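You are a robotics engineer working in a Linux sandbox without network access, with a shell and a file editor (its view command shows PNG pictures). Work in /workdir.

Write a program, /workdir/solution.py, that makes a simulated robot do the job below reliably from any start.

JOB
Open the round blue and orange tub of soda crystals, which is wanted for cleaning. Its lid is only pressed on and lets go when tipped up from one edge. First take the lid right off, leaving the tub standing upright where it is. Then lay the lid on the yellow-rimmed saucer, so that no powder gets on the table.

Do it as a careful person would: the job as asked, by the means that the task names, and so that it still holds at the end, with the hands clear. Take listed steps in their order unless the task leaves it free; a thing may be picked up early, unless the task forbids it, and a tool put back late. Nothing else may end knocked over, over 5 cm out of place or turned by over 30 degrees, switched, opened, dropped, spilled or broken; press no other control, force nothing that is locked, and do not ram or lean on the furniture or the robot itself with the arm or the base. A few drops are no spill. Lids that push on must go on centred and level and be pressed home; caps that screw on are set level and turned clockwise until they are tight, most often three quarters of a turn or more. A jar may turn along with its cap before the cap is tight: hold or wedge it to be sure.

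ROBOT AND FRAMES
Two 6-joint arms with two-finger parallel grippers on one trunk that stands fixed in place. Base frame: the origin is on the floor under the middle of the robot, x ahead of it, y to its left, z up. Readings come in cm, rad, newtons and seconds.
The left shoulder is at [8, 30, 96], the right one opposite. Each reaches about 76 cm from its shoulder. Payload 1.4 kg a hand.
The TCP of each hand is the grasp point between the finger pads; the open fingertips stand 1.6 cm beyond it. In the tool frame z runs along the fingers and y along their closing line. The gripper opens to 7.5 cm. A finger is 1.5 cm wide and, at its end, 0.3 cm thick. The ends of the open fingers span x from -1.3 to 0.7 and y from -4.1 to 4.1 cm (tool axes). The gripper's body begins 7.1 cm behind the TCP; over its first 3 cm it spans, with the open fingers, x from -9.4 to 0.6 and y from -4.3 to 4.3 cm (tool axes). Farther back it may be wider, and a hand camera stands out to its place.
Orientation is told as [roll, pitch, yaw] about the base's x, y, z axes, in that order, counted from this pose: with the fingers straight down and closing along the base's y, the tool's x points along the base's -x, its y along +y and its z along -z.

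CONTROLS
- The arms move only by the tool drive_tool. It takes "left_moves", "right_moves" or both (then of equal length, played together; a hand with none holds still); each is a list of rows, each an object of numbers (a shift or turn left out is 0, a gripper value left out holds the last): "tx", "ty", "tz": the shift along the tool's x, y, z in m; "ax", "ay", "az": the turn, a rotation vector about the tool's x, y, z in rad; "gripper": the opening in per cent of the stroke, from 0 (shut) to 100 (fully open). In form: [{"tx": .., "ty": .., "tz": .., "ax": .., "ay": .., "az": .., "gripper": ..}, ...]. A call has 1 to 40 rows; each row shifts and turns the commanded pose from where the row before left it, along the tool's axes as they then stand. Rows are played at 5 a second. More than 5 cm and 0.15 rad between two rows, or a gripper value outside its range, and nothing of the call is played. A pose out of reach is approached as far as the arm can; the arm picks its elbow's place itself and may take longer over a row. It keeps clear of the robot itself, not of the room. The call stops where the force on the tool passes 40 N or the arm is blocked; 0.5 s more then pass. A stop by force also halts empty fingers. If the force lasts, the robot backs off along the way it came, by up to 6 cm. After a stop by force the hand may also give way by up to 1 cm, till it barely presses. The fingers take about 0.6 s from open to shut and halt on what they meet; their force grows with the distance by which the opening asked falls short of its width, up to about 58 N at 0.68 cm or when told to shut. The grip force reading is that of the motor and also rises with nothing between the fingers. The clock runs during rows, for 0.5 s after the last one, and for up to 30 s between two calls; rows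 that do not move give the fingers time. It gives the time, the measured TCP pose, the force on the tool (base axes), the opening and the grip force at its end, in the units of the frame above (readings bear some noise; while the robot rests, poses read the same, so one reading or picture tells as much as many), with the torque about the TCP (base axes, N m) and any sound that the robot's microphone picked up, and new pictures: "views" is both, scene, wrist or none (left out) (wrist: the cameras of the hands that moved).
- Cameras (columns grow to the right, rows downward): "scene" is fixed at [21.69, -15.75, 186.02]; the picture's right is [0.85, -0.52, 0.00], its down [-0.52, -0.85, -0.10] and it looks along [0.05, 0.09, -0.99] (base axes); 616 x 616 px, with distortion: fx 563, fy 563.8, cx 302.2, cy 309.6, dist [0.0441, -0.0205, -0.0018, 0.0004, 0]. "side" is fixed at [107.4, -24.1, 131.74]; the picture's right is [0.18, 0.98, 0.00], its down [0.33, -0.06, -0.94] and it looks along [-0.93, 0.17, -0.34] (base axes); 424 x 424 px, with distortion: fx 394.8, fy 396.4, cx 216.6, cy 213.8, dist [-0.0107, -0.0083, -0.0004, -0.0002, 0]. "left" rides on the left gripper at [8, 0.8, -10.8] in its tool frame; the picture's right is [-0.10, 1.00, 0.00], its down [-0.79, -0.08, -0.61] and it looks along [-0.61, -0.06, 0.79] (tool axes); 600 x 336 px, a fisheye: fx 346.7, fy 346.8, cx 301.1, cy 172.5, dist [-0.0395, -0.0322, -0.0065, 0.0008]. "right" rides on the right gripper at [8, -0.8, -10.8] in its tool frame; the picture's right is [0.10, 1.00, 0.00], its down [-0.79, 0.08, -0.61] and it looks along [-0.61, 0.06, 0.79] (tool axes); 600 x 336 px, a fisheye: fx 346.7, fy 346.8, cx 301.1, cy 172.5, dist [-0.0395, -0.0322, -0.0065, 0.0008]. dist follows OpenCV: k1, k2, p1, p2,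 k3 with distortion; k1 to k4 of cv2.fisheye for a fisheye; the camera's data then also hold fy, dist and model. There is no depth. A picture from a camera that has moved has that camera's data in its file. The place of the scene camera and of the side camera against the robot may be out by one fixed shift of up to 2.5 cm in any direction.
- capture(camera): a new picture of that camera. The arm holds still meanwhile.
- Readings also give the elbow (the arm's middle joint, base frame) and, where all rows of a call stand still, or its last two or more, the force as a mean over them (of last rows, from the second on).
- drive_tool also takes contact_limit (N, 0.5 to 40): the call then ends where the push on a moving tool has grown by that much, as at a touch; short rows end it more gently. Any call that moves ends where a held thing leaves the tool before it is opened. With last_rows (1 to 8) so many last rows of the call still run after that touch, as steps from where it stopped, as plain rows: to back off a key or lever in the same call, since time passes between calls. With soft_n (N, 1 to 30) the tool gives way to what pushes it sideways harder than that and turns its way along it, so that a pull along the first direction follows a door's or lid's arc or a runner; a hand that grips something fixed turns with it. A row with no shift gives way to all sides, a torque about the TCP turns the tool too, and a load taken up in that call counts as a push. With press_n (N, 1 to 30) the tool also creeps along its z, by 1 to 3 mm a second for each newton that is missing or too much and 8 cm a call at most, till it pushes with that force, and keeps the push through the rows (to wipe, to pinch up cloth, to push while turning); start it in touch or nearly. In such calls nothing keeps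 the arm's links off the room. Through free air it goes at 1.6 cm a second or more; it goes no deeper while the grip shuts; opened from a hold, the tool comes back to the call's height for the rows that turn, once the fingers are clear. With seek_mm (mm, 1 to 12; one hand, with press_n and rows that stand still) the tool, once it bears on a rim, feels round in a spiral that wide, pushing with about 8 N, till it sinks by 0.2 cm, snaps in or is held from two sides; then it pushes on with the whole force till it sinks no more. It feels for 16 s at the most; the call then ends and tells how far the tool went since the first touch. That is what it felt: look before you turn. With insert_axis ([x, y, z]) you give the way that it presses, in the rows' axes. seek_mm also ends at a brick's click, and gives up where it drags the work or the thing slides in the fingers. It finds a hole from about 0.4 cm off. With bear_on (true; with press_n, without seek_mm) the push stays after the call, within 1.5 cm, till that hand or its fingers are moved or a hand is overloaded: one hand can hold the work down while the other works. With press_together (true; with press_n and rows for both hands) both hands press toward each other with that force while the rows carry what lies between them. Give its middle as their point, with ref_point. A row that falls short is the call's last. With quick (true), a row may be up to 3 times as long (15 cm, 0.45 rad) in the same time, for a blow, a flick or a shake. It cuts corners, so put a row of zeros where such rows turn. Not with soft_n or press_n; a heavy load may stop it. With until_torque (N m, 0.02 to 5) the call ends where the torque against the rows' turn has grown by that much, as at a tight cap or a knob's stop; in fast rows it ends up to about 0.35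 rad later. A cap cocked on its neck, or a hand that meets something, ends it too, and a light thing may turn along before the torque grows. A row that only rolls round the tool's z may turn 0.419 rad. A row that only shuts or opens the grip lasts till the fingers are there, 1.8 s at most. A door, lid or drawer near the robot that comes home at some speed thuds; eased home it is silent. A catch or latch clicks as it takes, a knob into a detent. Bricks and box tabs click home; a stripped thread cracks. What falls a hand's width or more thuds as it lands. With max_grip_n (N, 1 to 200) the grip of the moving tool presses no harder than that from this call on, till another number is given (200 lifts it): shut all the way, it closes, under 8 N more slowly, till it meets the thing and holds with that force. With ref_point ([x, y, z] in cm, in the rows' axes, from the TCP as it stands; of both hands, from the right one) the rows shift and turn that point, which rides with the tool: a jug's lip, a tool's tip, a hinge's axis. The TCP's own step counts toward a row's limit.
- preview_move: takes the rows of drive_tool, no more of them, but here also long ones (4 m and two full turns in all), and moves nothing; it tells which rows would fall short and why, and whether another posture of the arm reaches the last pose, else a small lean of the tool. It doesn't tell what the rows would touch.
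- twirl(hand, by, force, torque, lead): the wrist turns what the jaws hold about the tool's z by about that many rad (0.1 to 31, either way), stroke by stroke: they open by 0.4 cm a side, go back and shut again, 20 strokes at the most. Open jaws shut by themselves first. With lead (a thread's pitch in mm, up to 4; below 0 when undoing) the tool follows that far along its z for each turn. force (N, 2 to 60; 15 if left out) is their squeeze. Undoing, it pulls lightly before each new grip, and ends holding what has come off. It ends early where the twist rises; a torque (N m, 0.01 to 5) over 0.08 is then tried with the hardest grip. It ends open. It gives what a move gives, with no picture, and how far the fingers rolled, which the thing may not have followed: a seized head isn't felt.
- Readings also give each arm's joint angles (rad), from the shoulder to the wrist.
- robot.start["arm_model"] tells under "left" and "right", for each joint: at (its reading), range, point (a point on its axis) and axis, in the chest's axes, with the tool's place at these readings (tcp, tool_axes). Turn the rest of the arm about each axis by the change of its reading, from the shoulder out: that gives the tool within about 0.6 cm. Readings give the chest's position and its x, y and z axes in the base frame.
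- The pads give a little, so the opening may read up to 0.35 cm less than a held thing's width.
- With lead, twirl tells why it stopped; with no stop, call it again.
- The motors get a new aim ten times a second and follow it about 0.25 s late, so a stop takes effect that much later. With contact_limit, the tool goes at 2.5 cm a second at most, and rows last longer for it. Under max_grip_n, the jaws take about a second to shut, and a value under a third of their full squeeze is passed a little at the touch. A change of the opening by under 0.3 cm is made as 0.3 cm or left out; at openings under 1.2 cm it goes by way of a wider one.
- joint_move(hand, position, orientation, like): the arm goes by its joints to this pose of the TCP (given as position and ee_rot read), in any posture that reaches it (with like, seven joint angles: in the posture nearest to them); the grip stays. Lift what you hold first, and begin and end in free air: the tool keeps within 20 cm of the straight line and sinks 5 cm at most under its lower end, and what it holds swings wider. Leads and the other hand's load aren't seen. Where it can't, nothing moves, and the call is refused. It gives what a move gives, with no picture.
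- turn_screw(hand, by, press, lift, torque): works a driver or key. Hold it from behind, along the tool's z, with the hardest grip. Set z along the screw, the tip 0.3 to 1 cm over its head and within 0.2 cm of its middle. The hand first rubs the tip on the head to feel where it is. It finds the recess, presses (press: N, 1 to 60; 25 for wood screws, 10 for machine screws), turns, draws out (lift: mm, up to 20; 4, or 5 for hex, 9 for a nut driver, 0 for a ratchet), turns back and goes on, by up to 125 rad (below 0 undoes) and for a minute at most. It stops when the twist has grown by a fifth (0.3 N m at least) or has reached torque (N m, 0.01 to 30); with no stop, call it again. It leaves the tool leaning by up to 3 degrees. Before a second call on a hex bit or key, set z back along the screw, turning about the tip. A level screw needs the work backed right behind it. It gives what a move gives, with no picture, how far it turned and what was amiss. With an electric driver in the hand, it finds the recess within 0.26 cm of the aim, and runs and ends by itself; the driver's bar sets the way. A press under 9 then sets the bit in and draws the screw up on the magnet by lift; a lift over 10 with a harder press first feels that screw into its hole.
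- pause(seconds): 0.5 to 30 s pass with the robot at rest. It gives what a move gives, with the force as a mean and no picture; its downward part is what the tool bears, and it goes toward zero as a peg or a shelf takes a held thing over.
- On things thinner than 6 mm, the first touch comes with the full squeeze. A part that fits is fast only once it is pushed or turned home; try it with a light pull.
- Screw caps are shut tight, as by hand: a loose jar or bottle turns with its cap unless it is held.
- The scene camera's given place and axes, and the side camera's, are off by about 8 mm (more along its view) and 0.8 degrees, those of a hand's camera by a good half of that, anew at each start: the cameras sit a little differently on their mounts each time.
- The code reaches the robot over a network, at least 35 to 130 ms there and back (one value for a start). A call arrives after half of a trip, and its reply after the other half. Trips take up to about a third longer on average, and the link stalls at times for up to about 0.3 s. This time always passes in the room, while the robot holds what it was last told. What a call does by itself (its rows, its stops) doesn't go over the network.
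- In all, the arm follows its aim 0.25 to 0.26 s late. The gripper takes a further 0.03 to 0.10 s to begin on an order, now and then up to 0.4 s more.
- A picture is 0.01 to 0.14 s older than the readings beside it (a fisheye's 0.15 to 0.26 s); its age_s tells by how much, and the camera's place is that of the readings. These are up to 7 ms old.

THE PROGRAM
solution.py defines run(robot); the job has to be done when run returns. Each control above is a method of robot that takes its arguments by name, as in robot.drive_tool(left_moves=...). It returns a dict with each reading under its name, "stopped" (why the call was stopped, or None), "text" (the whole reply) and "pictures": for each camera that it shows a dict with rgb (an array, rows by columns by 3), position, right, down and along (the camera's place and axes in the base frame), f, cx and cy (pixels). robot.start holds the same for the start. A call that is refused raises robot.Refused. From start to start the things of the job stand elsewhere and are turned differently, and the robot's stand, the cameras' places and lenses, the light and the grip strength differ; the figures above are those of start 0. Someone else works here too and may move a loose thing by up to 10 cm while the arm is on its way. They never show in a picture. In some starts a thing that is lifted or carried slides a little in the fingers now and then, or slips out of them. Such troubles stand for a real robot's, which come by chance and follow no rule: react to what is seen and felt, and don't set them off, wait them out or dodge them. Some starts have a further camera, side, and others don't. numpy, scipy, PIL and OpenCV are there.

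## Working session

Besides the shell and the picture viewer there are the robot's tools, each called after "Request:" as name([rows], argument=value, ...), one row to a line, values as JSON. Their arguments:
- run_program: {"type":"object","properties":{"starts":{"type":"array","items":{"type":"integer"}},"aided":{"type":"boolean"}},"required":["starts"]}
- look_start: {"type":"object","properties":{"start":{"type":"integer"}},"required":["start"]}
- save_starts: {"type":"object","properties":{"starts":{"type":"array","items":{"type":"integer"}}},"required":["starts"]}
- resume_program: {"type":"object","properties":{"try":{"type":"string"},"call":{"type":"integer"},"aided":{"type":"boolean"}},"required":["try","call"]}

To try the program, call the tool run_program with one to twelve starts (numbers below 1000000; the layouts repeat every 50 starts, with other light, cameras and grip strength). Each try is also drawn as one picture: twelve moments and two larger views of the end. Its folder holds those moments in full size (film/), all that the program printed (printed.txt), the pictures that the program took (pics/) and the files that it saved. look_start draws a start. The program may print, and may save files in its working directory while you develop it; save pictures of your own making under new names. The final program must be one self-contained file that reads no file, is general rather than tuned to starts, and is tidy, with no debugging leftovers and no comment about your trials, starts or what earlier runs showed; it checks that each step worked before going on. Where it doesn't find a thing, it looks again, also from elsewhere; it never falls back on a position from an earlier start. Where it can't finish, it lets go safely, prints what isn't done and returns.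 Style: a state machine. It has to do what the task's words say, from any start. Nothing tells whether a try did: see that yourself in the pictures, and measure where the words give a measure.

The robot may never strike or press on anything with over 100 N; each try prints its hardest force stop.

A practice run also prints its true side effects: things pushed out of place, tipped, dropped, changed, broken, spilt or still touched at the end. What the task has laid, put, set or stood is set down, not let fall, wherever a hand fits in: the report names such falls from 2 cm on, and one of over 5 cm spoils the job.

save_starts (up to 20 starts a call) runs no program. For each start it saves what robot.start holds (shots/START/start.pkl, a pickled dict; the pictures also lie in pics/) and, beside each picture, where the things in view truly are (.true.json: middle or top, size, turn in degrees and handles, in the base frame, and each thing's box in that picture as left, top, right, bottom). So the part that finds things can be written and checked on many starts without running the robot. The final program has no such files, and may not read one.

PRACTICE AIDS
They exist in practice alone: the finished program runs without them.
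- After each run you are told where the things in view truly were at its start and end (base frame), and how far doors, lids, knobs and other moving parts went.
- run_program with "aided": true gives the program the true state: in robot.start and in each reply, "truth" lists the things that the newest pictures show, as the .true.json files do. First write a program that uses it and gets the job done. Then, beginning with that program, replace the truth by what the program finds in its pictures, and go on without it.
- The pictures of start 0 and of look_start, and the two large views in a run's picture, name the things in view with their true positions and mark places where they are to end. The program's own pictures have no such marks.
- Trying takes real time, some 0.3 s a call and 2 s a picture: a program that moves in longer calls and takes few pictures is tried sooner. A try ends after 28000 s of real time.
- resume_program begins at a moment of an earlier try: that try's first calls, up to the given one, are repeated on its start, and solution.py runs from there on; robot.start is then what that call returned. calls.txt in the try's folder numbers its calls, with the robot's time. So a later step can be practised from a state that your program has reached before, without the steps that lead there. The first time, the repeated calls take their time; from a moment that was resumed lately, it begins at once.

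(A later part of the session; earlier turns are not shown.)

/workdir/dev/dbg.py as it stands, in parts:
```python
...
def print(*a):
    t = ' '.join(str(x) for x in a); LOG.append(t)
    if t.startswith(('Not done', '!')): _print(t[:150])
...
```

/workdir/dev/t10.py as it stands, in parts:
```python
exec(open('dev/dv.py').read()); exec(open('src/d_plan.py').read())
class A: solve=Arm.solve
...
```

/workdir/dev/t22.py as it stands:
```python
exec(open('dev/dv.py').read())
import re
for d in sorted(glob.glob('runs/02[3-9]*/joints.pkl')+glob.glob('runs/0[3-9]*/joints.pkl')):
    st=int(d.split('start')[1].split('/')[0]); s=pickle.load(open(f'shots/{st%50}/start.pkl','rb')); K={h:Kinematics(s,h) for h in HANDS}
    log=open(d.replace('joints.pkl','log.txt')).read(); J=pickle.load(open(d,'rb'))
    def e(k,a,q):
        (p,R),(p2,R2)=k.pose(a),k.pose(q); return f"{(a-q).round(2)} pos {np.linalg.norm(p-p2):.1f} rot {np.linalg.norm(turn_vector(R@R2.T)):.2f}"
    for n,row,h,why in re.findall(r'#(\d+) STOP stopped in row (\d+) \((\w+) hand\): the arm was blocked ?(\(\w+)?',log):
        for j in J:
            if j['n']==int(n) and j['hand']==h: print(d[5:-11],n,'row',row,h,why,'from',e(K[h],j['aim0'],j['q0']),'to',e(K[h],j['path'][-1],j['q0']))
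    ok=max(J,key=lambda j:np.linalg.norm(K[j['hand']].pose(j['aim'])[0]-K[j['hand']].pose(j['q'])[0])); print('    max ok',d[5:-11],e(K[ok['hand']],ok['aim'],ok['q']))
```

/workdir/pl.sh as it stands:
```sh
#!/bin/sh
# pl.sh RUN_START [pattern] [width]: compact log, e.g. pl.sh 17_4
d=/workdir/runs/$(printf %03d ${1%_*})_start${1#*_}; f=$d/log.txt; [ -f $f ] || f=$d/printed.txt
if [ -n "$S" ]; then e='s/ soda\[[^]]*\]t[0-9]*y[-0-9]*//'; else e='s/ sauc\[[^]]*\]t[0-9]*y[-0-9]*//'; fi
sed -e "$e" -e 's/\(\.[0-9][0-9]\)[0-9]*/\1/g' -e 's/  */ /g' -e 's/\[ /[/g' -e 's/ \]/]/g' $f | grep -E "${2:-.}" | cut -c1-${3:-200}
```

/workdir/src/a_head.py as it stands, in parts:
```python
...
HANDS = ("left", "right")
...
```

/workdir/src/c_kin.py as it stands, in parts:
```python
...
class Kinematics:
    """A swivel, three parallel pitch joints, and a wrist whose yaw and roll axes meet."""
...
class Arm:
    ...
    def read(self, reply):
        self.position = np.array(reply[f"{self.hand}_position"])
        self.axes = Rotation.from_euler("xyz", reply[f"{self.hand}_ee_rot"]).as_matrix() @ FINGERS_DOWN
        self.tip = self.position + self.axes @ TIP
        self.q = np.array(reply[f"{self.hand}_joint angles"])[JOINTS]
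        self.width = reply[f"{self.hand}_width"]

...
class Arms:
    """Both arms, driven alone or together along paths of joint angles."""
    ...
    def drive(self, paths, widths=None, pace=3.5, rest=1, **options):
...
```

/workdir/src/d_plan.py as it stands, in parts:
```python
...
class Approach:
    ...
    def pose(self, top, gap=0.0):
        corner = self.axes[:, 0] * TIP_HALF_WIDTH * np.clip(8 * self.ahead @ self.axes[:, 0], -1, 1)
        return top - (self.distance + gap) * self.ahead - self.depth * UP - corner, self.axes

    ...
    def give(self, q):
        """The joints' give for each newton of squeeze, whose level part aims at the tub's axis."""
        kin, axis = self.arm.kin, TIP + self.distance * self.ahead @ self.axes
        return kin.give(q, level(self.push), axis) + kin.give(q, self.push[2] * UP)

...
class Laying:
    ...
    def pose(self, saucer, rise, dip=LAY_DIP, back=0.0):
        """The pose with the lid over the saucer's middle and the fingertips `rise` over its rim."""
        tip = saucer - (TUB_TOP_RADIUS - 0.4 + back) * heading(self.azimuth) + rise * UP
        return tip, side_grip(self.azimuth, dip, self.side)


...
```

Request:
run_program(starts=[2,21,6,29,1,5,9,12], aided=true)

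```text
start 2: the program ran to its end; ended at 143 s after 93 calls; force stops 0; side effects: none; picture: runs/026_start2/film.png
truly, at the start (base frame, cm): soda crystals tub middle [67.5, -23.2, 94.0], turned -27.0 degrees; lid middle [67.5, -23.2, 99.2], turned -27.0 degrees; saucer middle [58.6, -0.1, 89.5], turned 140.0 degrees; round stool seat middle [14.0, -61.0, 64.3], turned to -0.0 degrees (shut -1350.0, open 4050.0)
truly, at the end (base frame, cm): soda crystals tub middle [68.3, -23.3, 94.0], turned -25.0 degrees; lid middle [68.3, -23.3, 99.2], turned -25.0 degrees; saucer middle [58.6, -0.1, 89.5], turned 140.0 degrees; ramekin middle [73.9, -47.0, 90.9], turned -90.0 degrees
truly, parts that move: round stool seat turns from -1350 (shut) to 4050 (open) degrees: -0 at the start, -0 to -0 on the way, -0 at the end
Not done: stopped in row 1 (left hand): the arm was blocked (hand on something outside); the commanded pose is now the measured one
Not done: stopped in row 1 (left hand): the arm was blocked (hand on something outside); the commanded pose is now the measured one
Not done: the left arm does not reach
Not done: stopped in row 1 (left hand): the arm was blocked (hand on something outside); the commanded pose is now the measured one
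!

start 21: the program ran to its end; ended at 164 s after 116 calls; force stops 0; side effects: none; picture: runs/026_start21/film.png
truly, at the start (base frame, cm): soda crystals tub middle [72.1, -10.9, 94.0], turned -17.0 degrees; lid middle [72.1, -10.9, 99.2], turned -17.0 degrees; saucer middle [54.4, -0.5, 89.5], turned -26.0 degrees; ramekin middle [80.0, -40.4, 90.9], turned -90.0 degrees; round stool seat middle [24.0, -61.0, 64.3], turned to -0.0 degrees (shut -1350.0, open 4050.0)
truly, at the end (base frame, cm): soda crystals tub middle [73.1, -11.7, 94.0], turned -28.0 degrees; lid middle [73.1, -11.7, 99.2], turned -28.0 degrees; saucer middle [54.4, -0.5, 89.5], turned -26.0 degrees; ramekin middle [80.0, -40.4, 90.9], turned -90.0 degrees
truly, parts that move: round stool seat turns from -1350 (shut) to 4050 (open) degrees: -0 at the start, -0 to -0 on the way, -0 at the end
Not done: stopped in row 1 (left hand): the arm was blocked (hand on something outside); the commanded pose is now the measured one
Not done: the tub slides between the hands
Not done: the tub slides between the hands
Not done: the tub slides between the hands
!

start 6: the program ran to its end; ended at 209 s after 140 calls; force stops 0; side effects: none; picture: runs/026_start6/film.png
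truly, at the start (base frame, cm): soda crystals tub middle [67.5, 12.7, 94.0], turned 80.0 degrees; lid middle [67.5, 12.7, 99.2], turned 80.0 degrees; saucer middle [67.7, -16.4, 89.5], turned 178.0 degrees; patterned cushion middle [45.0, 51.8, 81.5]; backed stool seat middle [51.6, 45.3, 68.7], turned to -0.0 degrees (shut -1350.0, open 4050.0)
truly, at the end (base frame, cm): soda crystals tub middle [68.8, 13.3, 94.0], turned 79.0 degrees; lid middle [66.7, -18.2, 90.7], turned 100.0 degrees; saucer middle [67.3, -17.1, 89.5], turned 174.0 degrees; patterned cushion middle [45.0, 51.8, 81.5]
truly, parts that move: backed stool seat turns from -1350 (shut) to 4050 (open) degrees: -0 at the start, -0 to -0 on the way, -0 at the end
Not done: stopped in row 1 (right hand): the arm was blocked (hand on something outside); the commanded pose is now the measured one
Not done: the fingers missed the lid's rim
Not done: stopped in row 8 (right hand): the held thing left the tool; the commanded pose is now the measured one
! Q18+

start 29: the program ran to its end; ended at 170 s after 92 calls; force stops 0; side effects: none; picture: runs/026_start29/film.png
truly, at the start (base frame, cm): soda crystals tub middle [57.7, -20.5, 94.0], turned -35.0 degrees; lid middle [57.7, -20.5, 99.2], turned -35.0 degrees; saucer middle [68.7, 8.8, 89.5], turned -167.0 degrees; ramekin middle [70.0, -35.7, 90.9], turned -90.0 degrees; round stool seat middle [14.0, -61.0, 64.3], turned to -0.0 degrees (shut -1350.0, open 4050.0)
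truly, at the end (base frame, cm): soda crystals tub middle [58.0, -20.9, 94.0], turned -36.0 degrees; lid middle [57.9, -21.1, 99.6], turned -37.0 degrees; saucer middle [68.7, 8.8, 89.5], turned -167.0 degrees; ramekin middle [70.0, -35.7, 90.9], turned -90.0 degrees
truly, parts that move: round stool seat turns from -1350 (shut) to 4050 (open) degrees: -0 at the start, -0 to -0 on the way, -0 at the end
Not done: the lid does not come off
Not done: the tub is not where it was
Not done: the tub is not where it was
Not done: the tub is not where it was
! Q18+

start 1: the program ran to its end; ended at 100 s after 71 calls; force stops 0; side effects: none; picture: runs/026_start1/film.png
truly, at the start (base frame, cm): soda crystals tub middle [47.8, -18.1, 94.0], turned 87.0 degrees; lid middle [47.8, -18.1, 99.2], turned 87.0 degrees; saucer middle [40.7, 16.2, 89.5], turned 47.0 degrees; ramekin middle [53.0, -42.0, 90.9], turned -90.0 degrees; monitor power button middle [40.8, -81.6, 103.6], slid to -0.0 (shut 0.0, open 0.2); round stool seat middle [9.0, -56.0, 64.3], turned to -0.0 degrees (shut -1350.0, open 4050.0)
truly, at the end (base frame, cm): soda crystals tub middle [48.4, -18.1, 94.0], turned 86.0 degrees; lid middle [40.9, 16.3, 90.7], turned 122.0 degrees; saucer middle [40.6, 15.9, 89.5], turned 45.0 degrees; ramekin middle [53.0, -42.0, 90.9], turned -90.0 degrees
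truly, parts that move: monitor power button slides from 0 (shut) to 2 (open) mm: -0 at the start, -0 to -0 on the way, -0 at the end; round stool seat turns from -1350 (shut) to 4050 (open) degrees: -0 at the start, -0 to -0 on the way, -0 at the end
! Q18+

start 5: the program ran to its end; ended at 92 s after 61 calls; force stops 0; side effects: none; picture: runs/026_start5/film.png
truly, at the start (base frame, cm): soda crystals tub middle [46.1, -21.7, 94.0], turned -121.0 degrees; lid middle [46.1, -21.7, 99.2], turned -121.0 degrees; saucer middle [53.1, 19.9, 89.5], turned 148.0 degrees; monitor power button middle [40.8, -76.6, 103.6], slid to -0.0 (shut 0.0, open 0.2); ramekin middle [57.7, -37.0, 90.9], turned -90.0 degrees; round stool seat middle [9.0, -51.0, 64.3], turned to -0.0 degrees (shut -1350.0, open 4050.0)
truly, at the end (base frame, cm): soda crystals tub middle [46.5, -22.6, 94.0], turned -122.0 degrees; lid middle [52.3, 20.0, 90.7], turned -81.0 degrees; saucer middle [53.1, 19.9, 89.5], turned 149.0 degrees; monitor power button middle [40.8, -76.6, 103.6], slid to -0.0 (shut 0.0, open 0.2); ramekin middle [57.7, -37.0, 90.9], turned -90.0 degrees
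truly, parts that move: monitor power button slides from 0 (shut) to 2 (open) mm: -0 at the start, -0 to -0 on the way, -0 at the end; round stool seat turns from -1350 (shut) to 4050 (open) degrees: -0 at the start, -0 to -0 on the way, -0 at the end
! Q18+

start 9: the program ran to its end; ended at 101 s after 70 calls; force stops 0; side effects: none; picture: runs/026_start9/film.png
truly, at the start (base frame, cm): soda crystals tub middle [53.3, -12.0, 94.0], turned 154.0 degrees; lid middle [53.3, -12.0, 99.2], turned 154.0 degrees; saucer middle [41.7, 7.6, 89.5], turned -49.0 degrees; monitor power button middle [40.8, -81.6, 103.6], slid to -0.0 (shut 0.0, open 0.2); ramekin middle [65.0, -45.7, 90.9], turned -90.0 degrees; round stool seat middle [9.0, -56.0, 64.3], turned to -0.0 degrees (shut -1350.0, open 4050.0)
truly, at the end (base frame, cm): soda crystals tub middle [53.4, -12.3, 94.0], turned 154.0 degrees; lid middle [41.1, 7.8, 90.7], turned 171.0 degrees; saucer middle [41.7, 7.5, 89.5], turned -47.0 degrees; monitor power button middle [40.8, -81.6, 103.6], slid to -0.0 (shut 0.0, open 0.2); ramekin middle [65.0, -45.7, 90.9], turned -90.0 degrees
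truly, parts that move: monitor power button slides from 0 (shut) to 2 (open) mm: -0 at the start, -0 to -0 on the way, -0 at the end; round stool seat turns from -1350 (shut) to 4050 (open) degrees: -0 at the start, -0 to -0 on the way, -0 at the end
! Q18+

start 12: the program ran to its end; ended at 174 s after 118 calls; force stops 0; side effects: none; picture: runs/026_start12/film.png
truly, at the start (base frame, cm): soda crystals tub middle [49.5, -17.0, 94.0], turned 157.0 degrees; lid middle [49.5, -17.0, 99.2], turned 157.0 degrees; saucer middle [40.5, 14.5, 89.5], turned -116.0 degrees; monitor power button middle [40.8, -76.6, 103.6], slid to -0.0 (shut 0.0, open 0.2); round stool seat middle [9.0, -51.0, 64.3], turned to -0.0 degrees (shut -1350.0, open 4050.0); ramekin middle [65.0, -45.2, 90.9], turned -90.0 degrees
truly, at the end (base frame, cm): soda crystals tub middle [50.7, -17.2, 94.0], turned 156.0 degrees; lid middle [40.2, 13.9, 90.7], turned 160.0 degrees; saucer middle [40.6, 14.7, 89.5], turned -116.0 degrees; ramekin middle [65.0, -45.2, 90.9], turned -90.0 degrees
truly, parts that move: monitor power button slides from 0 (shut) to 2 (open) mm: -0 at the start, -0 to -0 on the way, -0 at the end; round stool seat turns from -1350 (shut) to 4050 (open) degrees: -0 at the start, -0 to -0 on the way, -0 at the end
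Not done: the tub is not where it was
Not done: the tub is not where it was
! Q18- Q18+
```

```bash
cd /workdir && python3 dev/t22.py 2>&1 | grep 026 | cut -c1-250; grep -h "STOP" runs/026*/log.txt | cut -c1-260; ./pl.sh 26_2 '#|PLAN|SQUE|POP|Not' 190 | sed -n 1,26p
```

```text
    max ok 026_start1 [ 0.11 -0.01 -0.01  0.   -0.08  0.01] pos 7.8 rot 0.19
    max ok 026_start12 [ 0.12 -0.02 -0.02  0.01 -0.11  0.  ] pos 9.2 rot 0.24
026_start2 19 row 1 left (hand from [ 0.07  0.    0.01  0.01 -0.07  0.  ] pos 6.6 rot 0.15 to [ 0.09  0.01  0.01  0.01 -0.1   0.  ] pos 8.9 rot 0.19
026_start2 44 row 1 left (hand from [ 0.07  0.    0.02  0.05 -0.06 -0.  ] pos 6.9 rot 0.15 to [ 0.1   0.    0.02  0.06 -0.08 -0.  ] pos 9.1 rot 0.19
026_start2 92 row 1 left (hand from [ 0.06  0.01 -0.01  0.03 -0.05  0.  ] pos 5.8 rot 0.12 to [ 0.09  0.01 -0.01  0.03 -0.07  0.  ] pos 7.8 rot 0.16
    max ok 026_start2 [ 0.07  0.    0.02  0.05 -0.06 -0.  ] pos 6.9 rot 0.15
026_start21 27 row 1 left (hand from [ 0.1  -0.01  0.03 -0.01 -0.12  0.  ] pos 9.5 rot 0.22 to [ 0.13 -0.01  0.03 -0.01 -0.15  0.01] pos 11.9 rot 0.27
    max ok 026_start21 [ 0.1  -0.01  0.03 -0.01 -0.12  0.  ] pos 9.5 rot 0.22
    max ok 026_start29 [ 0.12  0.01 -0.01  0.04 -0.07 -0.01] pos 8.6 rot 0.18
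    max ok 026_start5 [ 0.11  0.   -0.02  0.06 -0.08  0.01] pos 7.8 rot 0.19
026_start6 24 row 1 right (hand from [ 0.15  0.01 -0.02  0.01 -0.16  0.01] pos 13.1 rot 0.31 to [ 0.15  0.01 -0.02  0.02 -0.16  0.01] pos 13.1 rot 0.31
    max ok 026_start6 [ 0.15  0.01 -0.02  0.01 -0.16  0.01] pos 13.1 rot 0.31
    max ok 026_start9 [ 0.11 -0.01 -0.01  0.06 -0.09  0.01] pos 7.7 rot 0.20
  #19 STOP stopped in row 1 (left hand): the arm was blocked (hand on something outside); the commanded pose is now the measured one []
  #44 STOP stopped in row 1 (left hand): the arm was blocked (hand on something outside); the commanded pose is now the measured one []
  #92 STOP stopped in row 1 (left hand): the arm was blocked (hand on something outside); the commanded pose is now the measured one []
  #27 STOP stopped in row 1 (left hand): the arm was blocked (hand on something outside); the commanded pose is now the measured one []
  #23 STOP None ['left hand out of reach, approached as far as the arm can: row 1 (row 1: the arm would meet the other arm; short by 0.6 cm and 0.017 rad)']
  #24 STOP stopped in row 1 (right hand): the arm was blocked (hand on something outside); the commanded pose is now the measured one []
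  #106 STOP stopped in row 8 (right hand): the held thing left the tool; the commanded pose is now the measured one []
 #1 t4 | l [33.81 29.93 106.97] e[0.02 0.07 -0.05] w7.51 F[1 0 2] m0.18 | r [33.31 -29.87 106.91] e[-0.48 0.01 -0.11] w7.51 F[-3 0 -5] m0.18 soda[67.5,-23.2,94.0]t0y-27 lid[67.5,-23.2,99.2]t
 #2 cap scene soda[67.5,-23.2,94.0]t0y-27 lid[67.5,-23.2,99.2]t0y-27
 PLAN [68.51 -23.52 100.11] [59.94 0.27 90.91] left in -88 hd -58 dip -2 s0.98 off[0. 0. 0.] | right in 54 hd 54 dip 28 s0.00 off[0. 0. 0.] [np.float64(2.3), np.float64(2.5)]
 #3 t10 | l [64.66 -13.12 109.86] e[0.08 0.47 0.26] w7.51 F[-7 4 0] m0.68 | r [59.73 -33.31 105.12] e[-0.41 0.16 0.02] w7.51 F[-6 3 -3] m0.36 soda[67.5,-23.2,94.0]t0y-27 lid[67.5,-23.2,99.2]
 #4 cap left soda[67.5,-23.2,94.0]t0y-27 lid[67.5,-23.2,99.2]t0y-27
 #5 cap right soda[67.5,-23.2,94.0]t0y-27 lid[67.5,-23.2,99.2]t0y-27
 PLAN [68.51 -23.52 100.11] [59.94 0.27 90.91] left in -95 hd -65 dip 3 s0.96 off[-2.24 -0.65 2.16] | right in 55 hd 55 dip 36 s0.00 off[-0.59 0.62 -0.53] [np.float64(1.8), np.float64(1.5)]
 #6 t16 | l [63.58 -13.73 111.4] e[-0.07 0.04 -0.36] w1.26 F[-5 3 -2] m0.57 | r [58.77 -32.31 104.] e[-0.08 -0.1 -0.58] w7.51 F[-7 3 -5] m0.45 soda[67.5,-23.2,94.0]t0y-27 lid[67.5,-23.2,99.2
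 #7 cap left soda[67.5,-23.2,94.0]t0y-27 lid[67.5,-23.2,99.2]t0y-27
 #8 cap right soda[67.5,-23.2,94.0]t0y-27 lid[67.5,-23.2,99.2]t0y-27
 #9 t20 | l [67.79 -15.71 99.92] e[-0.21 -0.1 0.53] w1.26 F[-7 4 1] m0.24 | r [63.85 -28.11 95.85] e[-0.13 -0.27 0.42] w7.51 F[-1 -1 0] m0.25 soda[67.5,-23.2,94.0]t0y-27 lid[67.5,-23.2,99.2]
 #10 cap left soda[67.5,-23.2,94.0]t0y-27 lid[67.5,-23.2,99.2]t0y-27
 #11 t21 | l [67.9 -16.55 99.79] e[0.25 0.42 0.85] w1.26 F[-11 8 1] m0.17 soda[67.5,-23.2,94.0]t0y-27 lid[67.5,-23.2,99.2]t0y-27
 #12 cap right soda[67.5,-23.2,94.0]t0y-27 lid[67.5,-23.2,99.2]t0y-27
 #13 t22 | r [64.48 -27.4 95.91] e[0.03 -0.13 0.55] w7.51 F[-8 2 -2] m0.16 soda[67.5,-23.2,94.0]t0y-27 lid[67.5,-23.2,99.2]t0y-27
 #14 t23 | l [67.48 -17.82 99.78] e[0.09 0.18 0.95] w1.26 F[-3 2 1] m0.11 | r [65.2 -26.69 95.84] e[-0.09 -0.11 0.24] w7.51 F[-4 -1 0] m0.14 soda[67.5,-23.2,94.0]t0y-27 lid[67.5,-23.2,99.2]t
 #15 t25 | l [67.5 -18.66 99.74] e[0.12 0.25 0.75] w1.26 F[-13 10 2] m0.04 | r [65.25 -26.18 95.86] e[-0.27 -0.44 0.37] w7.51 F[-11 1 -3] m0.09 soda[67.5,-23.2,94.0]t0y-27 lid[67.5,-23.2,99.
 #16 t26 | l [67.36 -18.88 99.82] e[1.52 1.79 0.88] w1.26 F[-8 9 2] m0.03 | r [65.21 -25.97 95.87] e[0.1 -1.99 0.72] w7.51 F[-2 -4 2] m0.08 soda[67.5,-23.2,94.0]t0y-27 lid[67.5,-23.2,99.2]t0
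 #17 t27 | l [67.24 -19.06 99.9] e[2.97 3.29 0.98] w1.26 F[4 4 0] m0.03 | r [65.34 -25.81 95.46] e[0.66 -3.55 0.63] w7.51 F[5 -7 4] m0.09 soda[67.6,-23.2,94.0]t0y-27 lid[67.6,-23.2,99.2]t0y-
 #18 t28 | l [67.17 -19.18 99.99] e[4.53 4.79 1.13] w1.26 F[16 -2 0] m0.03 | r [65.37 -25.66 95.37] e[1.19 -5.11 0.83] w7.51 F[-6 -8 1] m0.09 soda[67.7,-23.2,94.0]t0y-27 lid[67.7,-23.2,99.2]
 #19 STOP stopped in row 1 (left hand): the arm was blocked (hand on something outside); the commanded pose is now the measured one []
 #19 t29 | l [67.51 -18.71 99.93] e[-0.02 -0.01 0.1] w1.26 F[-11 9 -1] m0.05 | r [65.59 -26.13 95.24] e[-0.02 0. -0.04] w7.51 F[1 -1 0] m0.08 soda[67.8,-23.3,94.0]t0y-27 lid[67.8,-23.3,99.2]
Not done: stopped in row 1 (left hand): the arm was blocked (hand on something outside); the commanded pose is now the measured one
 #20 t30 | l [65.82 -16.72 100.05] e[-0.35 -0.87 -0.36] w1.26 F[10 -5 -2] m0.43 | r [63.69 -28.03 94.92] e[-0.12 0.61 -0.8] w7.51 F[7 -1 1] m0.23 soda[67.8,-23.2,94.0]t0y-26 lid[67.8,-23.2,9
 #21 t37 | l [34.91 30.03 106.94] e[1.11 0.21 -0.08] w1.26 F[3 0 3] m0.19 | r [34.08 -30.19 107.11] e[0.28 -0.37 0.08] w7.51 F[1 -1 2] m0.18 soda[67.8,-23.2,94.0]t0y-26 lid[67.8,-23.2,99.2]t
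 #22 cap scene soda[67.8,-23.2,94.0]t0y-26 lid[67.8,-23.2,99.2]t0y-26
```

```bash
cd /workdir && cat > dev/t24.py <<'E'
exec(open('dev/dv.py').read())
import re
rows=[]
for d in sorted(glob.glob('runs/02[3-9]*/joints.pkl')+glob.glob('runs/0[3-9]*/joints.pkl')):
    st=int(d.split('start')[1].split('/')[0]); s=pickle.load(open(f'shots/{st%50}/start.pkl','rb')); K={h:Kinematics(s,h) for h in HANDS}
    log=open(d.replace('joints.pkl','log.txt')).read(); J=pickle.load(open(d,'rb'))
    stops={int(n):(h,why) for n,row,h,why in re.findall(r'#(\d+) STOP stopped in row (\d+) \((\w+) hand\): the arm was blocked ?(\(\w+)?',log)}
    for j in J:
        k=K[j['hand']]; bl=j['n'] in stops
        if bl and stops[j['n']][0]!=j['hand']: continue
        aim=j['path'][-1] if bl else j['aim']; q=j['q0'] if bl else j['q']
        (p,R),(p2,R2)=k.pose(aim),k.pose(q)
        lag=np.linalg.norm(p-p2)
        if lag<6.5 and not bl: continue
        G=np.column_stack([k.give(q,e) for e in np.eye(3)]); F=np.linalg.lstsq(G,aim-q,rcond=None)[0]
        rows.append((lag,f"{d[5:-11]:12s} #{j['n']:3d} {j['hand'][0]} {'BLOCK'+stops[j['n']][1] if bl else 'ok':13s} lag {lag:.1f} tool{R2.T@(p-p2)} dq{aim-q} moved {0 if bl else np.linalg.norm(k.pose(j['q0'])[0]-p2):.2f} cmd {np.linalg.norm(k.pose(j['aim0'])[0]-p):.1f} F{np.round(j['F'])} q2 {q[2]:.2f}"))
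for l,r in sorted(rows):
    if 'BLOCK' in r or l>8.4: print(re.sub(r' +',' ',r))
E
python3 dev/t24.py
```

```text
026_start2 # 92 l BLOCK(hand lag 7.8 tool[-7.01 -2.73 2.21] dq[ 0.09 0.01 -0.01 0.03 -0.07 0. ] moved 0.00 cmd 2.1 F[-10. 8. 0.] q2 0.70
024_start0 # 27 l ok lag 8.4 tool[-4.1 -7.22 1.44] dq[ 0.08 0.04 0.03 0.16 -0.14 0.03] moved 0.27 cmd 2.0 F[ 4. 14. 8.] q2 2.54
025_start6 # 18 r ok lag 8.4 tool[-6.13 2.13 5.41] dq[ 0.1 0.01 -0.01 0.02 -0.09 0.01] moved 0.40 cmd 4.2 F[10. -8. -0.] q2 0.62
026_start29 # 34 l ok lag 8.5 tool[8.05 1.33 2.37] dq[ 0.11 0.01 -0.01 -0.01 -0.07 0. ] moved 1.41 cmd 1.3 F[ 3. 15. 1.] q2 1.16
025_start29 # 32 l ok lag 8.5 tool[7.83 2.22 2.48] dq[ 0.11 0.02 -0.01 0.03 -0.06 -0.01] moved 0.18 cmd 2.9 F[-4. 19. 2.] q2 1.16
026_start6 # 22 l ok lag 8.6 tool[-1.43 -7.36 4.13] dq[ 0.1 0.04 0.01 -0.02 -0.14 0.01] moved 0.06 cmd 1.7 F[-5. 15. 4.] q2 0.95
026_start29 # 30 l ok lag 8.6 tool[8.07 1.39 2.51] dq[ 0.12 -0.01 -0. 0.04 -0.06 -0.01] moved 0.14 cmd 0.3 F[ 1. 17. -1.] q2 1.16
026_start29 # 32 l ok lag 8.6 tool[8.06 1.43 2.51] dq[ 0.12 -0.01 -0. 0.05 -0.06 -0.01] moved 0.35 cmd 0.3 F[ 4. 16. -2.] q2 1.16
026_start6 # 55 l ok lag 8.6 tool[-1.49 -6.7 5.13] dq[ 0.11 0.02 0. 0.07 -0.1 0.02] moved 0.10 cmd 1.8 F[ 7. 15. 4.] q2 0.48
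026_start29 # 28 l ok lag 8.6 tool[8.05 1.77 2.52] dq[ 0.12 -0. -0.01 0.06 -0.07 -0.01] moved 0.06 cmd 0.3 F[ 4. 15. 0.] q2 1.16
026_start29 # 26 l ok lag 8.6 tool[7.97 2.11 2.5 ] dq[ 0.12 0.01 -0.01 0.06 -0.07 -0.01] moved 0.32 cmd 0.4 F[ 3. 15. -1.] q2 1.16
024_start0 # 44 l ok lag 8.6 tool[-4.01 -7.55 1.15] dq[ 0.07 0.04 0.04 0.17 -0.14 0.02] moved 2.05 cmd 2.0 F[ 4. 12. 7.] q2 2.54
026_start29 # 25 l ok lag 8.6 tool[7.99 2.2 2.46] dq[ 0.12 0.01 -0.01 0.04 -0.07 -0.01] moved 0.14 cmd 1.6 F[ 3. 15. 1.] q2 1.16
024_start0 # 61 l ok lag 8.7 tool[-3.92 -7.6 1.35] dq[ 0.08 0.04 0.03 0.16 -0.14 0.03] moved 0.18 cmd 1.9 F[ 1. 17. 8.] q2 2.54
024_start0 # 28 l ok lag 8.7 tool[-3.6 -7.78 1.27] dq[ 0.07 0.06 0.03 0.16 -0.13 0.04] moved 1.46 cmd 1.9 F[ 3. 14. 10.] q2 2.55
025_start6 # 45 r ok lag 8.7 tool[-7.05 1.54 4.87] dq[ 0.1 0.02 -0.03 0.03 -0.08 -0.01] moved 0.28 cmd 4.4 F[ 1. -12. -2.] q2 0.89
024_start29 #151 l ok lag 8.7 tool[-3.2 -7.89 1.83] dq[ 0.07 0.08 0.04 0.03 -0.01 -0.01] moved 0.43 cmd 2.6 F[ 0. 9. 11.] q2 0.95
024_start29 #125 l ok lag 8.7 tool[-4.94 -5.3 4.84] dq[ 0.11 0.05 0.01 0.03 -0.03 -0.01] moved 0.32 cmd 2.5 F[ 7. 13. 4.] q2 1.07
026_start12 # 35 l ok lag 8.7 tool[-7.36 -1.1 4.58] dq[ 0.11 0. -0.02 -0.06 -0.11 -0. ] moved 1.58 cmd 1.6 F[ 3. 18. 3.] q2 1.77
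026_start21 # 60 l ok lag 8.8 tool[-7.3 -1.47 4.64] dq[ 0.1 0.01 -0.02 0.02 -0.08 -0.01] moved 0.31 cmd 2.3 F[-16. 19. 3.] q2 0.64
024_start0 # 43 l ok lag 8.8 tool[-4.47 -7.43 1.37] dq[ 0.08 0.05 0.03 0.15 -0.14 0.03] moved 0.27 cmd 2.0 F[ 4. 14. 8.] q2 2.53
025_start6 # 73 r ok lag 8.8 tool[-7.19 1.42 4.89] dq[ 0.1 0.02 -0.03 0.03 -0.08 0.01] moved 0.44 cmd 4.5 F[ -6. -15. 2.] q2 0.78
024_start0 # 77 l ok lag 8.9 tool[-3.72 -7.98 1.21] dq[ 0.08 0.05 0.02 0.16 -0.15 0.04] moved 0.18 cmd 1.9 F[ 2. 17. 8.] q2 2.54
026_start2 # 19 l BLOCK(hand lag 8.9 tool[-7.82 -2.91 3.09] dq[ 0.09 0.01 0.01 0.01 -0.1 0. ] moved 0.00 cmd 2.3 F[-11. 9. -1.] q2 0.49
026_start6 # 55 r ok lag 8.9 tool[-7.53 1.35 4.55] dq[ 0.11 0.02 -0.04 0.02 -0.08 -0.01] moved 0.18 cmd 1.9 F[ 1. -13. 0.] q2 1.11
026_start12 # 24 l ok lag 8.9 tool[-7.01 -2.81 4.76] dq[ 0.12 0.01 -0.02 0.02 -0.11 0.01] moved 0.09 cmd 1.5 F[-0. 23. 2.] q2 1.77
025_start6 # 98 r ok lag 9.0 tool[-7.36 1.35 4.93] dq[ 0.1 0.01 -0.03 0.04 -0.08 0. ] moved 0.49 cmd 4.6 F[ -0. -13. 1.] q2 0.71
026_start6 # 21 r ok lag 9.0 tool[-7.43 2.05 4.61] dq[ 0.1 0.01 -0.01 0. -0.11 0. ] moved 0.19 cmd 2.3 F[ 2. -12. 0.] q2 0.94
026_start12 # 25 l ok lag 9.0 tool[-7.16 -2.81 4.75] dq[ 0.12 0. -0.02 0.04 -0.11 0.01] moved 0.41 cmd 0.4 F[ 1. 21. 0.] q2 1.77
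026_start12 # 27 l ok lag 9.0 tool[-7.3 -2.37 4.77] dq[ 0.12 -0.01 -0.02 0.04 -0.11 0.01] moved 0.16 cmd 0.3 F[ 2. 19. -1.] q2 1.77
026_start12 # 29 l ok lag 9.1 tool[-7.51 -1.89 4.75] dq[ 0.12 -0.01 -0.02 0.02 -0.11 0.01] moved 0.27 cmd 0.3 F[ 3. 19. -2.] q2 1.77
026_start2 # 44 l BLOCK(hand lag 9.1 tool[-7.82 -3.38 3.14] dq[ 0.1 0. 0.02 0.06 -0.08 -0. ] moved 0.00 cmd 2.3 F[-12. 10. 1.] q2 0.45
026_start12 # 31 l ok lag 9.1 tool[-7.7 -1.37 4.76] dq[ 0.12 -0.02 -0.02 0.01 -0.11 0.01] moved 0.32 cmd 0.3 F[ 4. 19. -2.] q2 1.77
024_start0 # 62 l ok lag 9.2 tool[-3.68 -8.37 1.09] dq[ 0.08 0.05 0.03 0.18 -0.14 0.04] moved 1.23 cmd 1.9 F[ 4. 16. 10.] q2 2.55
026_start12 # 33 l ok lag 9.2 tool[-7.83 -1.03 4.76] dq[ 0.12 -0.02 -0.02 0.01 -0.11 0. ] moved 0.11 cmd 0.3 F[ 5. 18. -2.] q2 1.77
024_start29 # 82 l ok lag 9.3 tool[-5.02 -6.27 4.59] dq[ 0.1 0.05 0.01 0.07 -0.04 0.01] moved 0.15 cmd 3.9 F[-2. 17. 6.] q2 1.16
026_start21 # 26 l ok lag 9.5 tool[-8.19 -2.09 4.27] dq[ 0.1 -0.01 0.03 -0.01 -0.12 0. ] moved 0.23 cmd 2.4 F[-16. 17. 3.] q2 0.68
025_start4 # 30 l ok lag 9.7 tool[8.8 1.84 3.57] dq[ 0.15 0.02 -0.01 0.01 -0.1 -0. ] moved 0.87 cmd 1.0 F[10. 22. 3.] q2 1.74
025_start29 # 33 r ok lag 9.7 tool[-1.98 7.3 6.13] dq[ 0.13 0.06 0.04 0.05 -0.16 0.01] moved 0.24 cmd 2.6 F[ -4. -20. 8.] q2 1.35
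025_start4 # 28 l ok lag 9.8 tool[8.88 1.72 3.74] dq[ 0.16 -0. -0. 0.06 -0.1 -0.02] moved 0.30 cmd 0.3 F[14. 20. -0.] q2 1.74
025_start4 # 26 l ok lag 9.8 tool[8.89 1.7 3.73] dq[ 0.16 0. -0.01 0.05 -0.1 -0.01] moved 0.38 cmd 0.3 F[12. 21. 0.] q2 1.74
025_start0 # 31 l ok lag 9.8 tool[-8.77 -2.5 3.63] dq[ 0.13 0.01 -0.02 -0.01 -0.26 0.01] moved 0.77 cmd 0.7 F[ 5. 25. 2.] q2 2.53
024_start29 #106 l ok lag 9.9 tool[-4.79 -7.58 4.12] dq[ 0.09 0.06 0.03 0.12 -0.04 0.02] moved 0.13 cmd 2.9 F[-2. 16. 9.] q2 1.14
024_start0 # 78 l ok lag 9.9 tool[-3.51 -9.22 0.69] dq[ 0.08 0.05 0.03 0.2 -0.16 0.04] moved 0.66 cmd 1.9 F[ 3. 16. 10.] q2 2.54
025_start0 # 29 l ok lag 10.0 tool[-8.98 -2.44 3.6 ] dq[ 0.13 0. -0.02 0. -0.26 0.03] moved 0.22 cmd 0.3 F[ 6. 26. -2.] q2 2.52
025_start0 # 26 l ok lag 10.0 tool[-8.91 -2.69 3.73] dq[ 0.14 -0. -0.02 0.02 -0.25 0.01] moved 0.21 cmd 2.0 F[ 5. 26. 3.] q2 2.53
025_start4 # 23 l ok lag 10.1 tool[9.11 1.82 3.83] dq[ 0.16 0.01 -0.01 0.02 -0.1 -0.01] moved 0.31 cmd 2.2 F[12. 23. 0.] q2 1.74
025_start4 # 24 l ok lag 10.1 tool[9.12 1.8 3.84] dq[ 0.16 0. -0.01 0.04 -0.1 -0.01] moved 0.41 cmd 0.4 F[14. 21. 0.] q2 1.74
025_start6 # 19 l ok lag 10.1 tool[-0.18 -8.79 4.94] dq[ 0.12 0.05 0.02 0. -0.17 0.01] moved 0.32 cmd 3.4 F[-1. 15. 8.] q2 0.94
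025_start0 # 27 l ok lag 10.1 tool[-9.05 -2.61 3.63] dq[ 0.14 -0. -0.01 0.02 -0.26 0.02] moved 0.42 cmd 0.4 F[ 6. 24. -2.] q2 2.52
026_start6 # 23 l ok lag 10.1 tool[-1.64 -8.8 4.68] dq[ 0.12 0.04 0.01 -0.02 -0.18 0.01] moved 0.16 cmd 1.7 F[-13. 17. 2.] q2 0.95
025_start6 # 99 l BLOCK(hand lag 10.2 tool[-1.23 -8.89 4.76] dq[ 0.12 0.04 0.01 0.01 -0.16 0.01] moved 0.00 cmd 3.5 F[ 2. 0. -0.] q2 0.77
026_start6 # 56 l ok lag 10.3 tool[-1.8 -8.11 6.05] dq[ 0.13 0.04 -0.01 0.09 -0.13 0.02] moved 0.12 cmd 1.8 F[ 6. 19. 6.] q2 0.51
026_start6 # 65 r ok lag 10.5 tool[-9.15 0.81 5.12] dq[ 0.12 0.02 -0.05 0.01 -0.11 -0.01] moved 1.25 cmd 1.3 F[ -4. -19. 2.] q2 1.12
026_start6 # 56 r ok lag 10.5 tool[-9.07 1.46 5.17] dq[ 0.12 0.02 -0.05 0.04 -0.1 -0.01] moved 0.23 cmd 1.9 F[ 7. -14. -1.] q2 1.12
026_start6 # 59 r ok lag 10.6 tool[-9.12 0.97 5.24] dq[ 0.12 0.01 -0.05 0.06 -0.11 -0.01] moved 0.12 cmd 0.3 F[ 2. -15. -1.] q2 1.12
026_start6 # 57 r ok lag 10.6 tool[-9.14 1.33 5.23] dq[ 0.13 0.02 -0.05 0.05 -0.1 -0. ] moved 0.36 cmd 0.4 F[ 3. -16. -1.] q2 1.12
026_start6 # 61 r ok lag 10.6 tool[-9.21 0.74 5.23] dq[ 0.12 0.01 -0.05 0.06 -0.11 -0.01] moved 0.07 cmd 0.3 F[ 4. -15. -4.] q2 1.12
024_start29 #152 l BLOCK(forearm lag 10.6 tool[-4.92 -8.77 3.49] dq[ 0.1 0.08 0.04 0.05 -0.03 -0.01] moved 0.00 cmd 2.5 F[-2. 2. 2.] q2 0.95
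026_start6 # 63 r ok lag 10.7 tool[-9.27 0.62 5.22] dq[ 0.12 0.01 -0.05 0.05 -0.11 -0. ] moved 0.23 cmd 0.3 F[ 4. -16. -2.] q2 1.12
024_start29 #107 l ok lag 10.9 tool[-4.81 -8.99 3.81] dq[ 0.09 0.07 0.03 0.14 -0.05 0.03] moved 1.56 cmd 2.9 F[-1. 16. 9.] q2 1.16
026_start6 # 22 r ok lag 11.1 tool[-9.27 2.47 5.55] dq[ 0.12 0.02 -0.02 0.01 -0.14 -0. ] moved 0.18 cmd 2.3 F[ 9. -12. 1.] q2 0.94
025_start29 # 33 l ok lag 11.1 tool[10.39 2.59 2.99] dq[ 0.15 0.02 -0.02 0.04 -0.08 -0.01] moved 0.33 cmd 3.0 F[ 1. 20. 1.] q2 1.16
024_start29 # 83 l ok lag 11.2 tool[-5.42 -8.91 4.1 ] dq[ 0.1 0.08 0.03 0.1 -0.05 0.03] moved 0.17 cmd 2.9 F[ 4. 14. 8.] q2 1.16
024_start29 #126 l ok lag 11.3 tool[-5.27 -9.09 4.09] dq[ 0.11 0.08 0.03 0.08 -0.04 -0. ] moved 0.05 cmd 3.9 F[ 0. 15. 11.] q2 1.07
026_start21 # 27 l BLOCK(hand lag 11.9 tool[-10.36 -2.41 5.23] dq[ 0.13 -0.01 0.03 -0.01 -0.15 0.01] moved 0.00 cmd 2.4 F[ 4. -1. 1.] q2 0.68
025_start29 # 67 l BLOCK(hand lag 12.0 tool[-8.54 -1.82 8.3 ] dq[ 0.15 -0.01 0.01 0. -0.13 0.01] moved 0.00 cmd 4.2 F[-5. 4. 1.] q2 0.82
025_start6 # 19 r ok lag 12.4 tool[-9.29 2.83 7.69] dq[ 0.15 0.01 -0.02 0.04 -0.13 0.01] moved 0.21 cmd 4.2 F[ 0. -18. 1.] q2 0.63
025_start6 # 46 r BLOCK(hand lag 13.1 tool[-10.99 1.99 6.82] dq[ 0.15 0.02 -0.03 0.03 -0.13 -0. ] moved 0.00 cmd 4.4 F[1. 1. 0.] q2 0.89
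026_start6 # 24 r BLOCK(hand lag 13.1 tool[-11.24 2.25 6.41] dq[ 0.15 0.01 -0.02 0.02 -0.16 0.01] moved 0.00 cmd 0.4 F[-1. -2. 2.] q2 0.94
026_start6 # 23 r ok lag 13.1 tool[-11.17 2.65 6.4 ] dq[ 0.15 0.01 -0.02 0.01 -0.16 0.01] moved 0.18 cmd 2.2 F[ -3. -20. 1.] q2 0.94
025_start6 # 20 l BLOCK(hand lag 13.4 tool[ -0.02 -11.88 6.28] dq[ 0.16 0.07 0.03 0. -0.22 0.02] moved 0.00 cmd 3.4 F[-2. 1. 0.] q2 0.94
024_start29 # 84 l BLOCK(forearm lag 13.6 tool[ -5.91 -11.71 3.5 ] dq[ 0.1 0.1 0.04 0.14 -0.06 0.04] moved 0.00 cmd 2.9 F[-3. 3. 2.] q2 1.16
024_start29 #127 l BLOCK(forearm lag 13.6 tool[ -5.71 -11.9 3.43] dq[ 0.11 0.11 0.04 0.11 -0.05 0. ] moved 0.00 cmd 2.9 F[-2. 5. 1.] q2 1.07
025_start29 # 34 l BLOCK(hand lag 14.0 tool[13.21 3. 3.5 ] dq[ 0.19 0.02 -0.02 0.05 -0.1 -0.01] moved 0.00 cmd 2.9 F[-5. 6. 1.] q2 1.16
```

```bash
cd /workdir && cat > dev/x4.py <<'E'
import pickle
np.set_printoptions(precision=2, suppress=True, linewidth=200)
def run(robot):
    now = robot.start
    s = pickle.load(open('/workdir/shots/2/start.pkl', 'rb'))
    class R:
        start = s
        def drive_tool(self, **k):
            self.last = robot.drive_tool(**k); return self.last
    r = R(); arms = Arms(r); L, Rt = arms.both
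    J = pickle.load(open('/workdir/runs/026_start2/joints.pkl', 'rb'))
    aim = {(j['n'], j['hand']): j['aim'] for j in J}
    for a in arms.both: a.read(now); a.aim = aim[15, a.hand]
    per = {a: (aim[18, a.hand] - aim[15, a.hand]) / 9 for a in arms.both}
    def trial(name, mod, only=False, step=1.0, **opt):
        base = {a: a.aim.copy() for a in arms.both}
        for f in np.arange(6, 25, step):
            tgt = {a: base[a] + f * per[a] * (mod if a is L else 1) for a in arms.both}
            try:
                arms.drive({a: [t] for a, t in tgt.items()}, rest=0, **opt)
            except Setback as e:
                print(name, 'f', f, str(e)[:75], prev); return
            p, A = L.kin.pose(L.aim)
            prev = f"lag {np.linalg.norm(p - L.position):.1f} dq {L.aim - L.q} q2 {L.q[2]:.2f} F {np.round(r.last['left_wrist_force'])} T {r.last['left_torque']} Fr {np.round(r.last['right_wrist_force'])} tip {L.tip}"
        print(name, 'passed', prev); arms.drive({a: [b] for a, b in base.items()})
    trial('same', np.ones(6))
    trial('nowrist', np.array([1, 1, 1, 1, 0.3, 1]))
    trial('lowswivel', np.array([0.6, 1, 1, 1, 1.2, 1]))
    trial('climit', np.ones(6), contact_limit=40)
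    trial('quick', np.ones(6), quick=True)
E
cat src/a_head.py src/b_vis.py src/c_kin.py dev/x4.py > solution.py; sed -n 14,20p runs/026_start2/calls.txt | cut -c1-150
```

```text
14 23.4 s drive_tool
15 24.8 s drive_tool
16 25.5 s drive_tool
17 26.6 s drive_tool
18 27.5 s drive_tool
19 28.8 s drive_tool
20 30.4 s drive_tool
```

Request:
resume_program(try="026_start2", call=15)

```text
start 2: the program ran to its end; ended at 55 s after 28 calls; force stops 0; side effects: tub with lid is still touched; tub with lid/cap is still touched; picture: runs/027_start2/film.png
truly, at the start (base frame, cm): soda crystals tub middle [67.5, -23.2, 94.0], turned -27.0 degrees; lid middle [67.5, -23.2, 99.2], turned -27.0 degrees; saucer middle [58.6, -0.1, 89.5], turned 140.0 degrees; round stool seat middle [14.0, -61.0, 64.3], turned to -0.0 degrees (shut -1350.0, open 4050.0)
truly, at the end (base frame, cm): soda crystals tub middle [68.2, -23.2, 94.0], turned -26.0 degrees; lid middle [68.2, -23.2, 99.2], turned -26.0 degrees; saucer middle [58.6, -0.1, 89.5], turned 140.0 degrees; ramekin middle [73.9, -47.0, 90.9], turned -90.0 degrees
truly, parts that move: round stool seat turns from -1350 (shut) to 4050 (open) degrees: -0 at the start, -0 to -0 on the way, -0 at the end
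same f 10.0 stopped in row 1 (left hand): the arm was blocked (hand on something outsid lag 6.7 dq [ 0.07  0.    0.01  0.03 -0.08  0.01] q2 0.49 F [10.  1.  2.] T [0.09, 0.18, -0.07] Fr [ 4. -8.  3.] tip [ 67.19 -19.17  99.95]
nowrist f 12.0 stopped in row 1 (left hand): the arm was blocked (hand on something outsid lag 6.8 dq [ 0.07  0.01 -0.02  0.02 -0.06  0.  ] q2 0.53 F [11.  3. -0.] T [0.1, 0.07, -0.14] Fr [  2. -10.   2.] tip [ 67.27 -19.19 100.1 ]
lowswivel f 11.0 stopped in row 1 (left hand): the arm was blocked (hand on something outsid lag 5.0 dq [ 0.05 -0.01  0.01  0.   -0.08  0.  ] q2 0.55 F [ 8.  2. -0.] T [0.09, 0.15, 0.03] Fr [-1. -9.  2.] tip [ 67.41 -18.98 100.06]
climit f 8.0 stopped in row 1 (left hand): the arm was blocked (hand on something outsid lag 4.9 dq [ 0.05 -0.   -0.    0.02 -0.05  0.  ] q2 0.57 F [10. -1. -1.] T [0.08, 0.16, -0.01] Fr [-1. -7.  1.] tip [ 67.44 -18.9  100.06]
quick f 12.0 stopped in row 1 (left hand): the arm was blocked (hand on something outsid lag 7.8 dq [ 0.08  0.01 -0.02  0.03 -0.09  0.01] q2 0.61 F [-4. 13.  1.] T [0.05, -0.07, 0.0] Fr [-9. -8.  1.] tip [ 67.23 -19.01 100.08]
```

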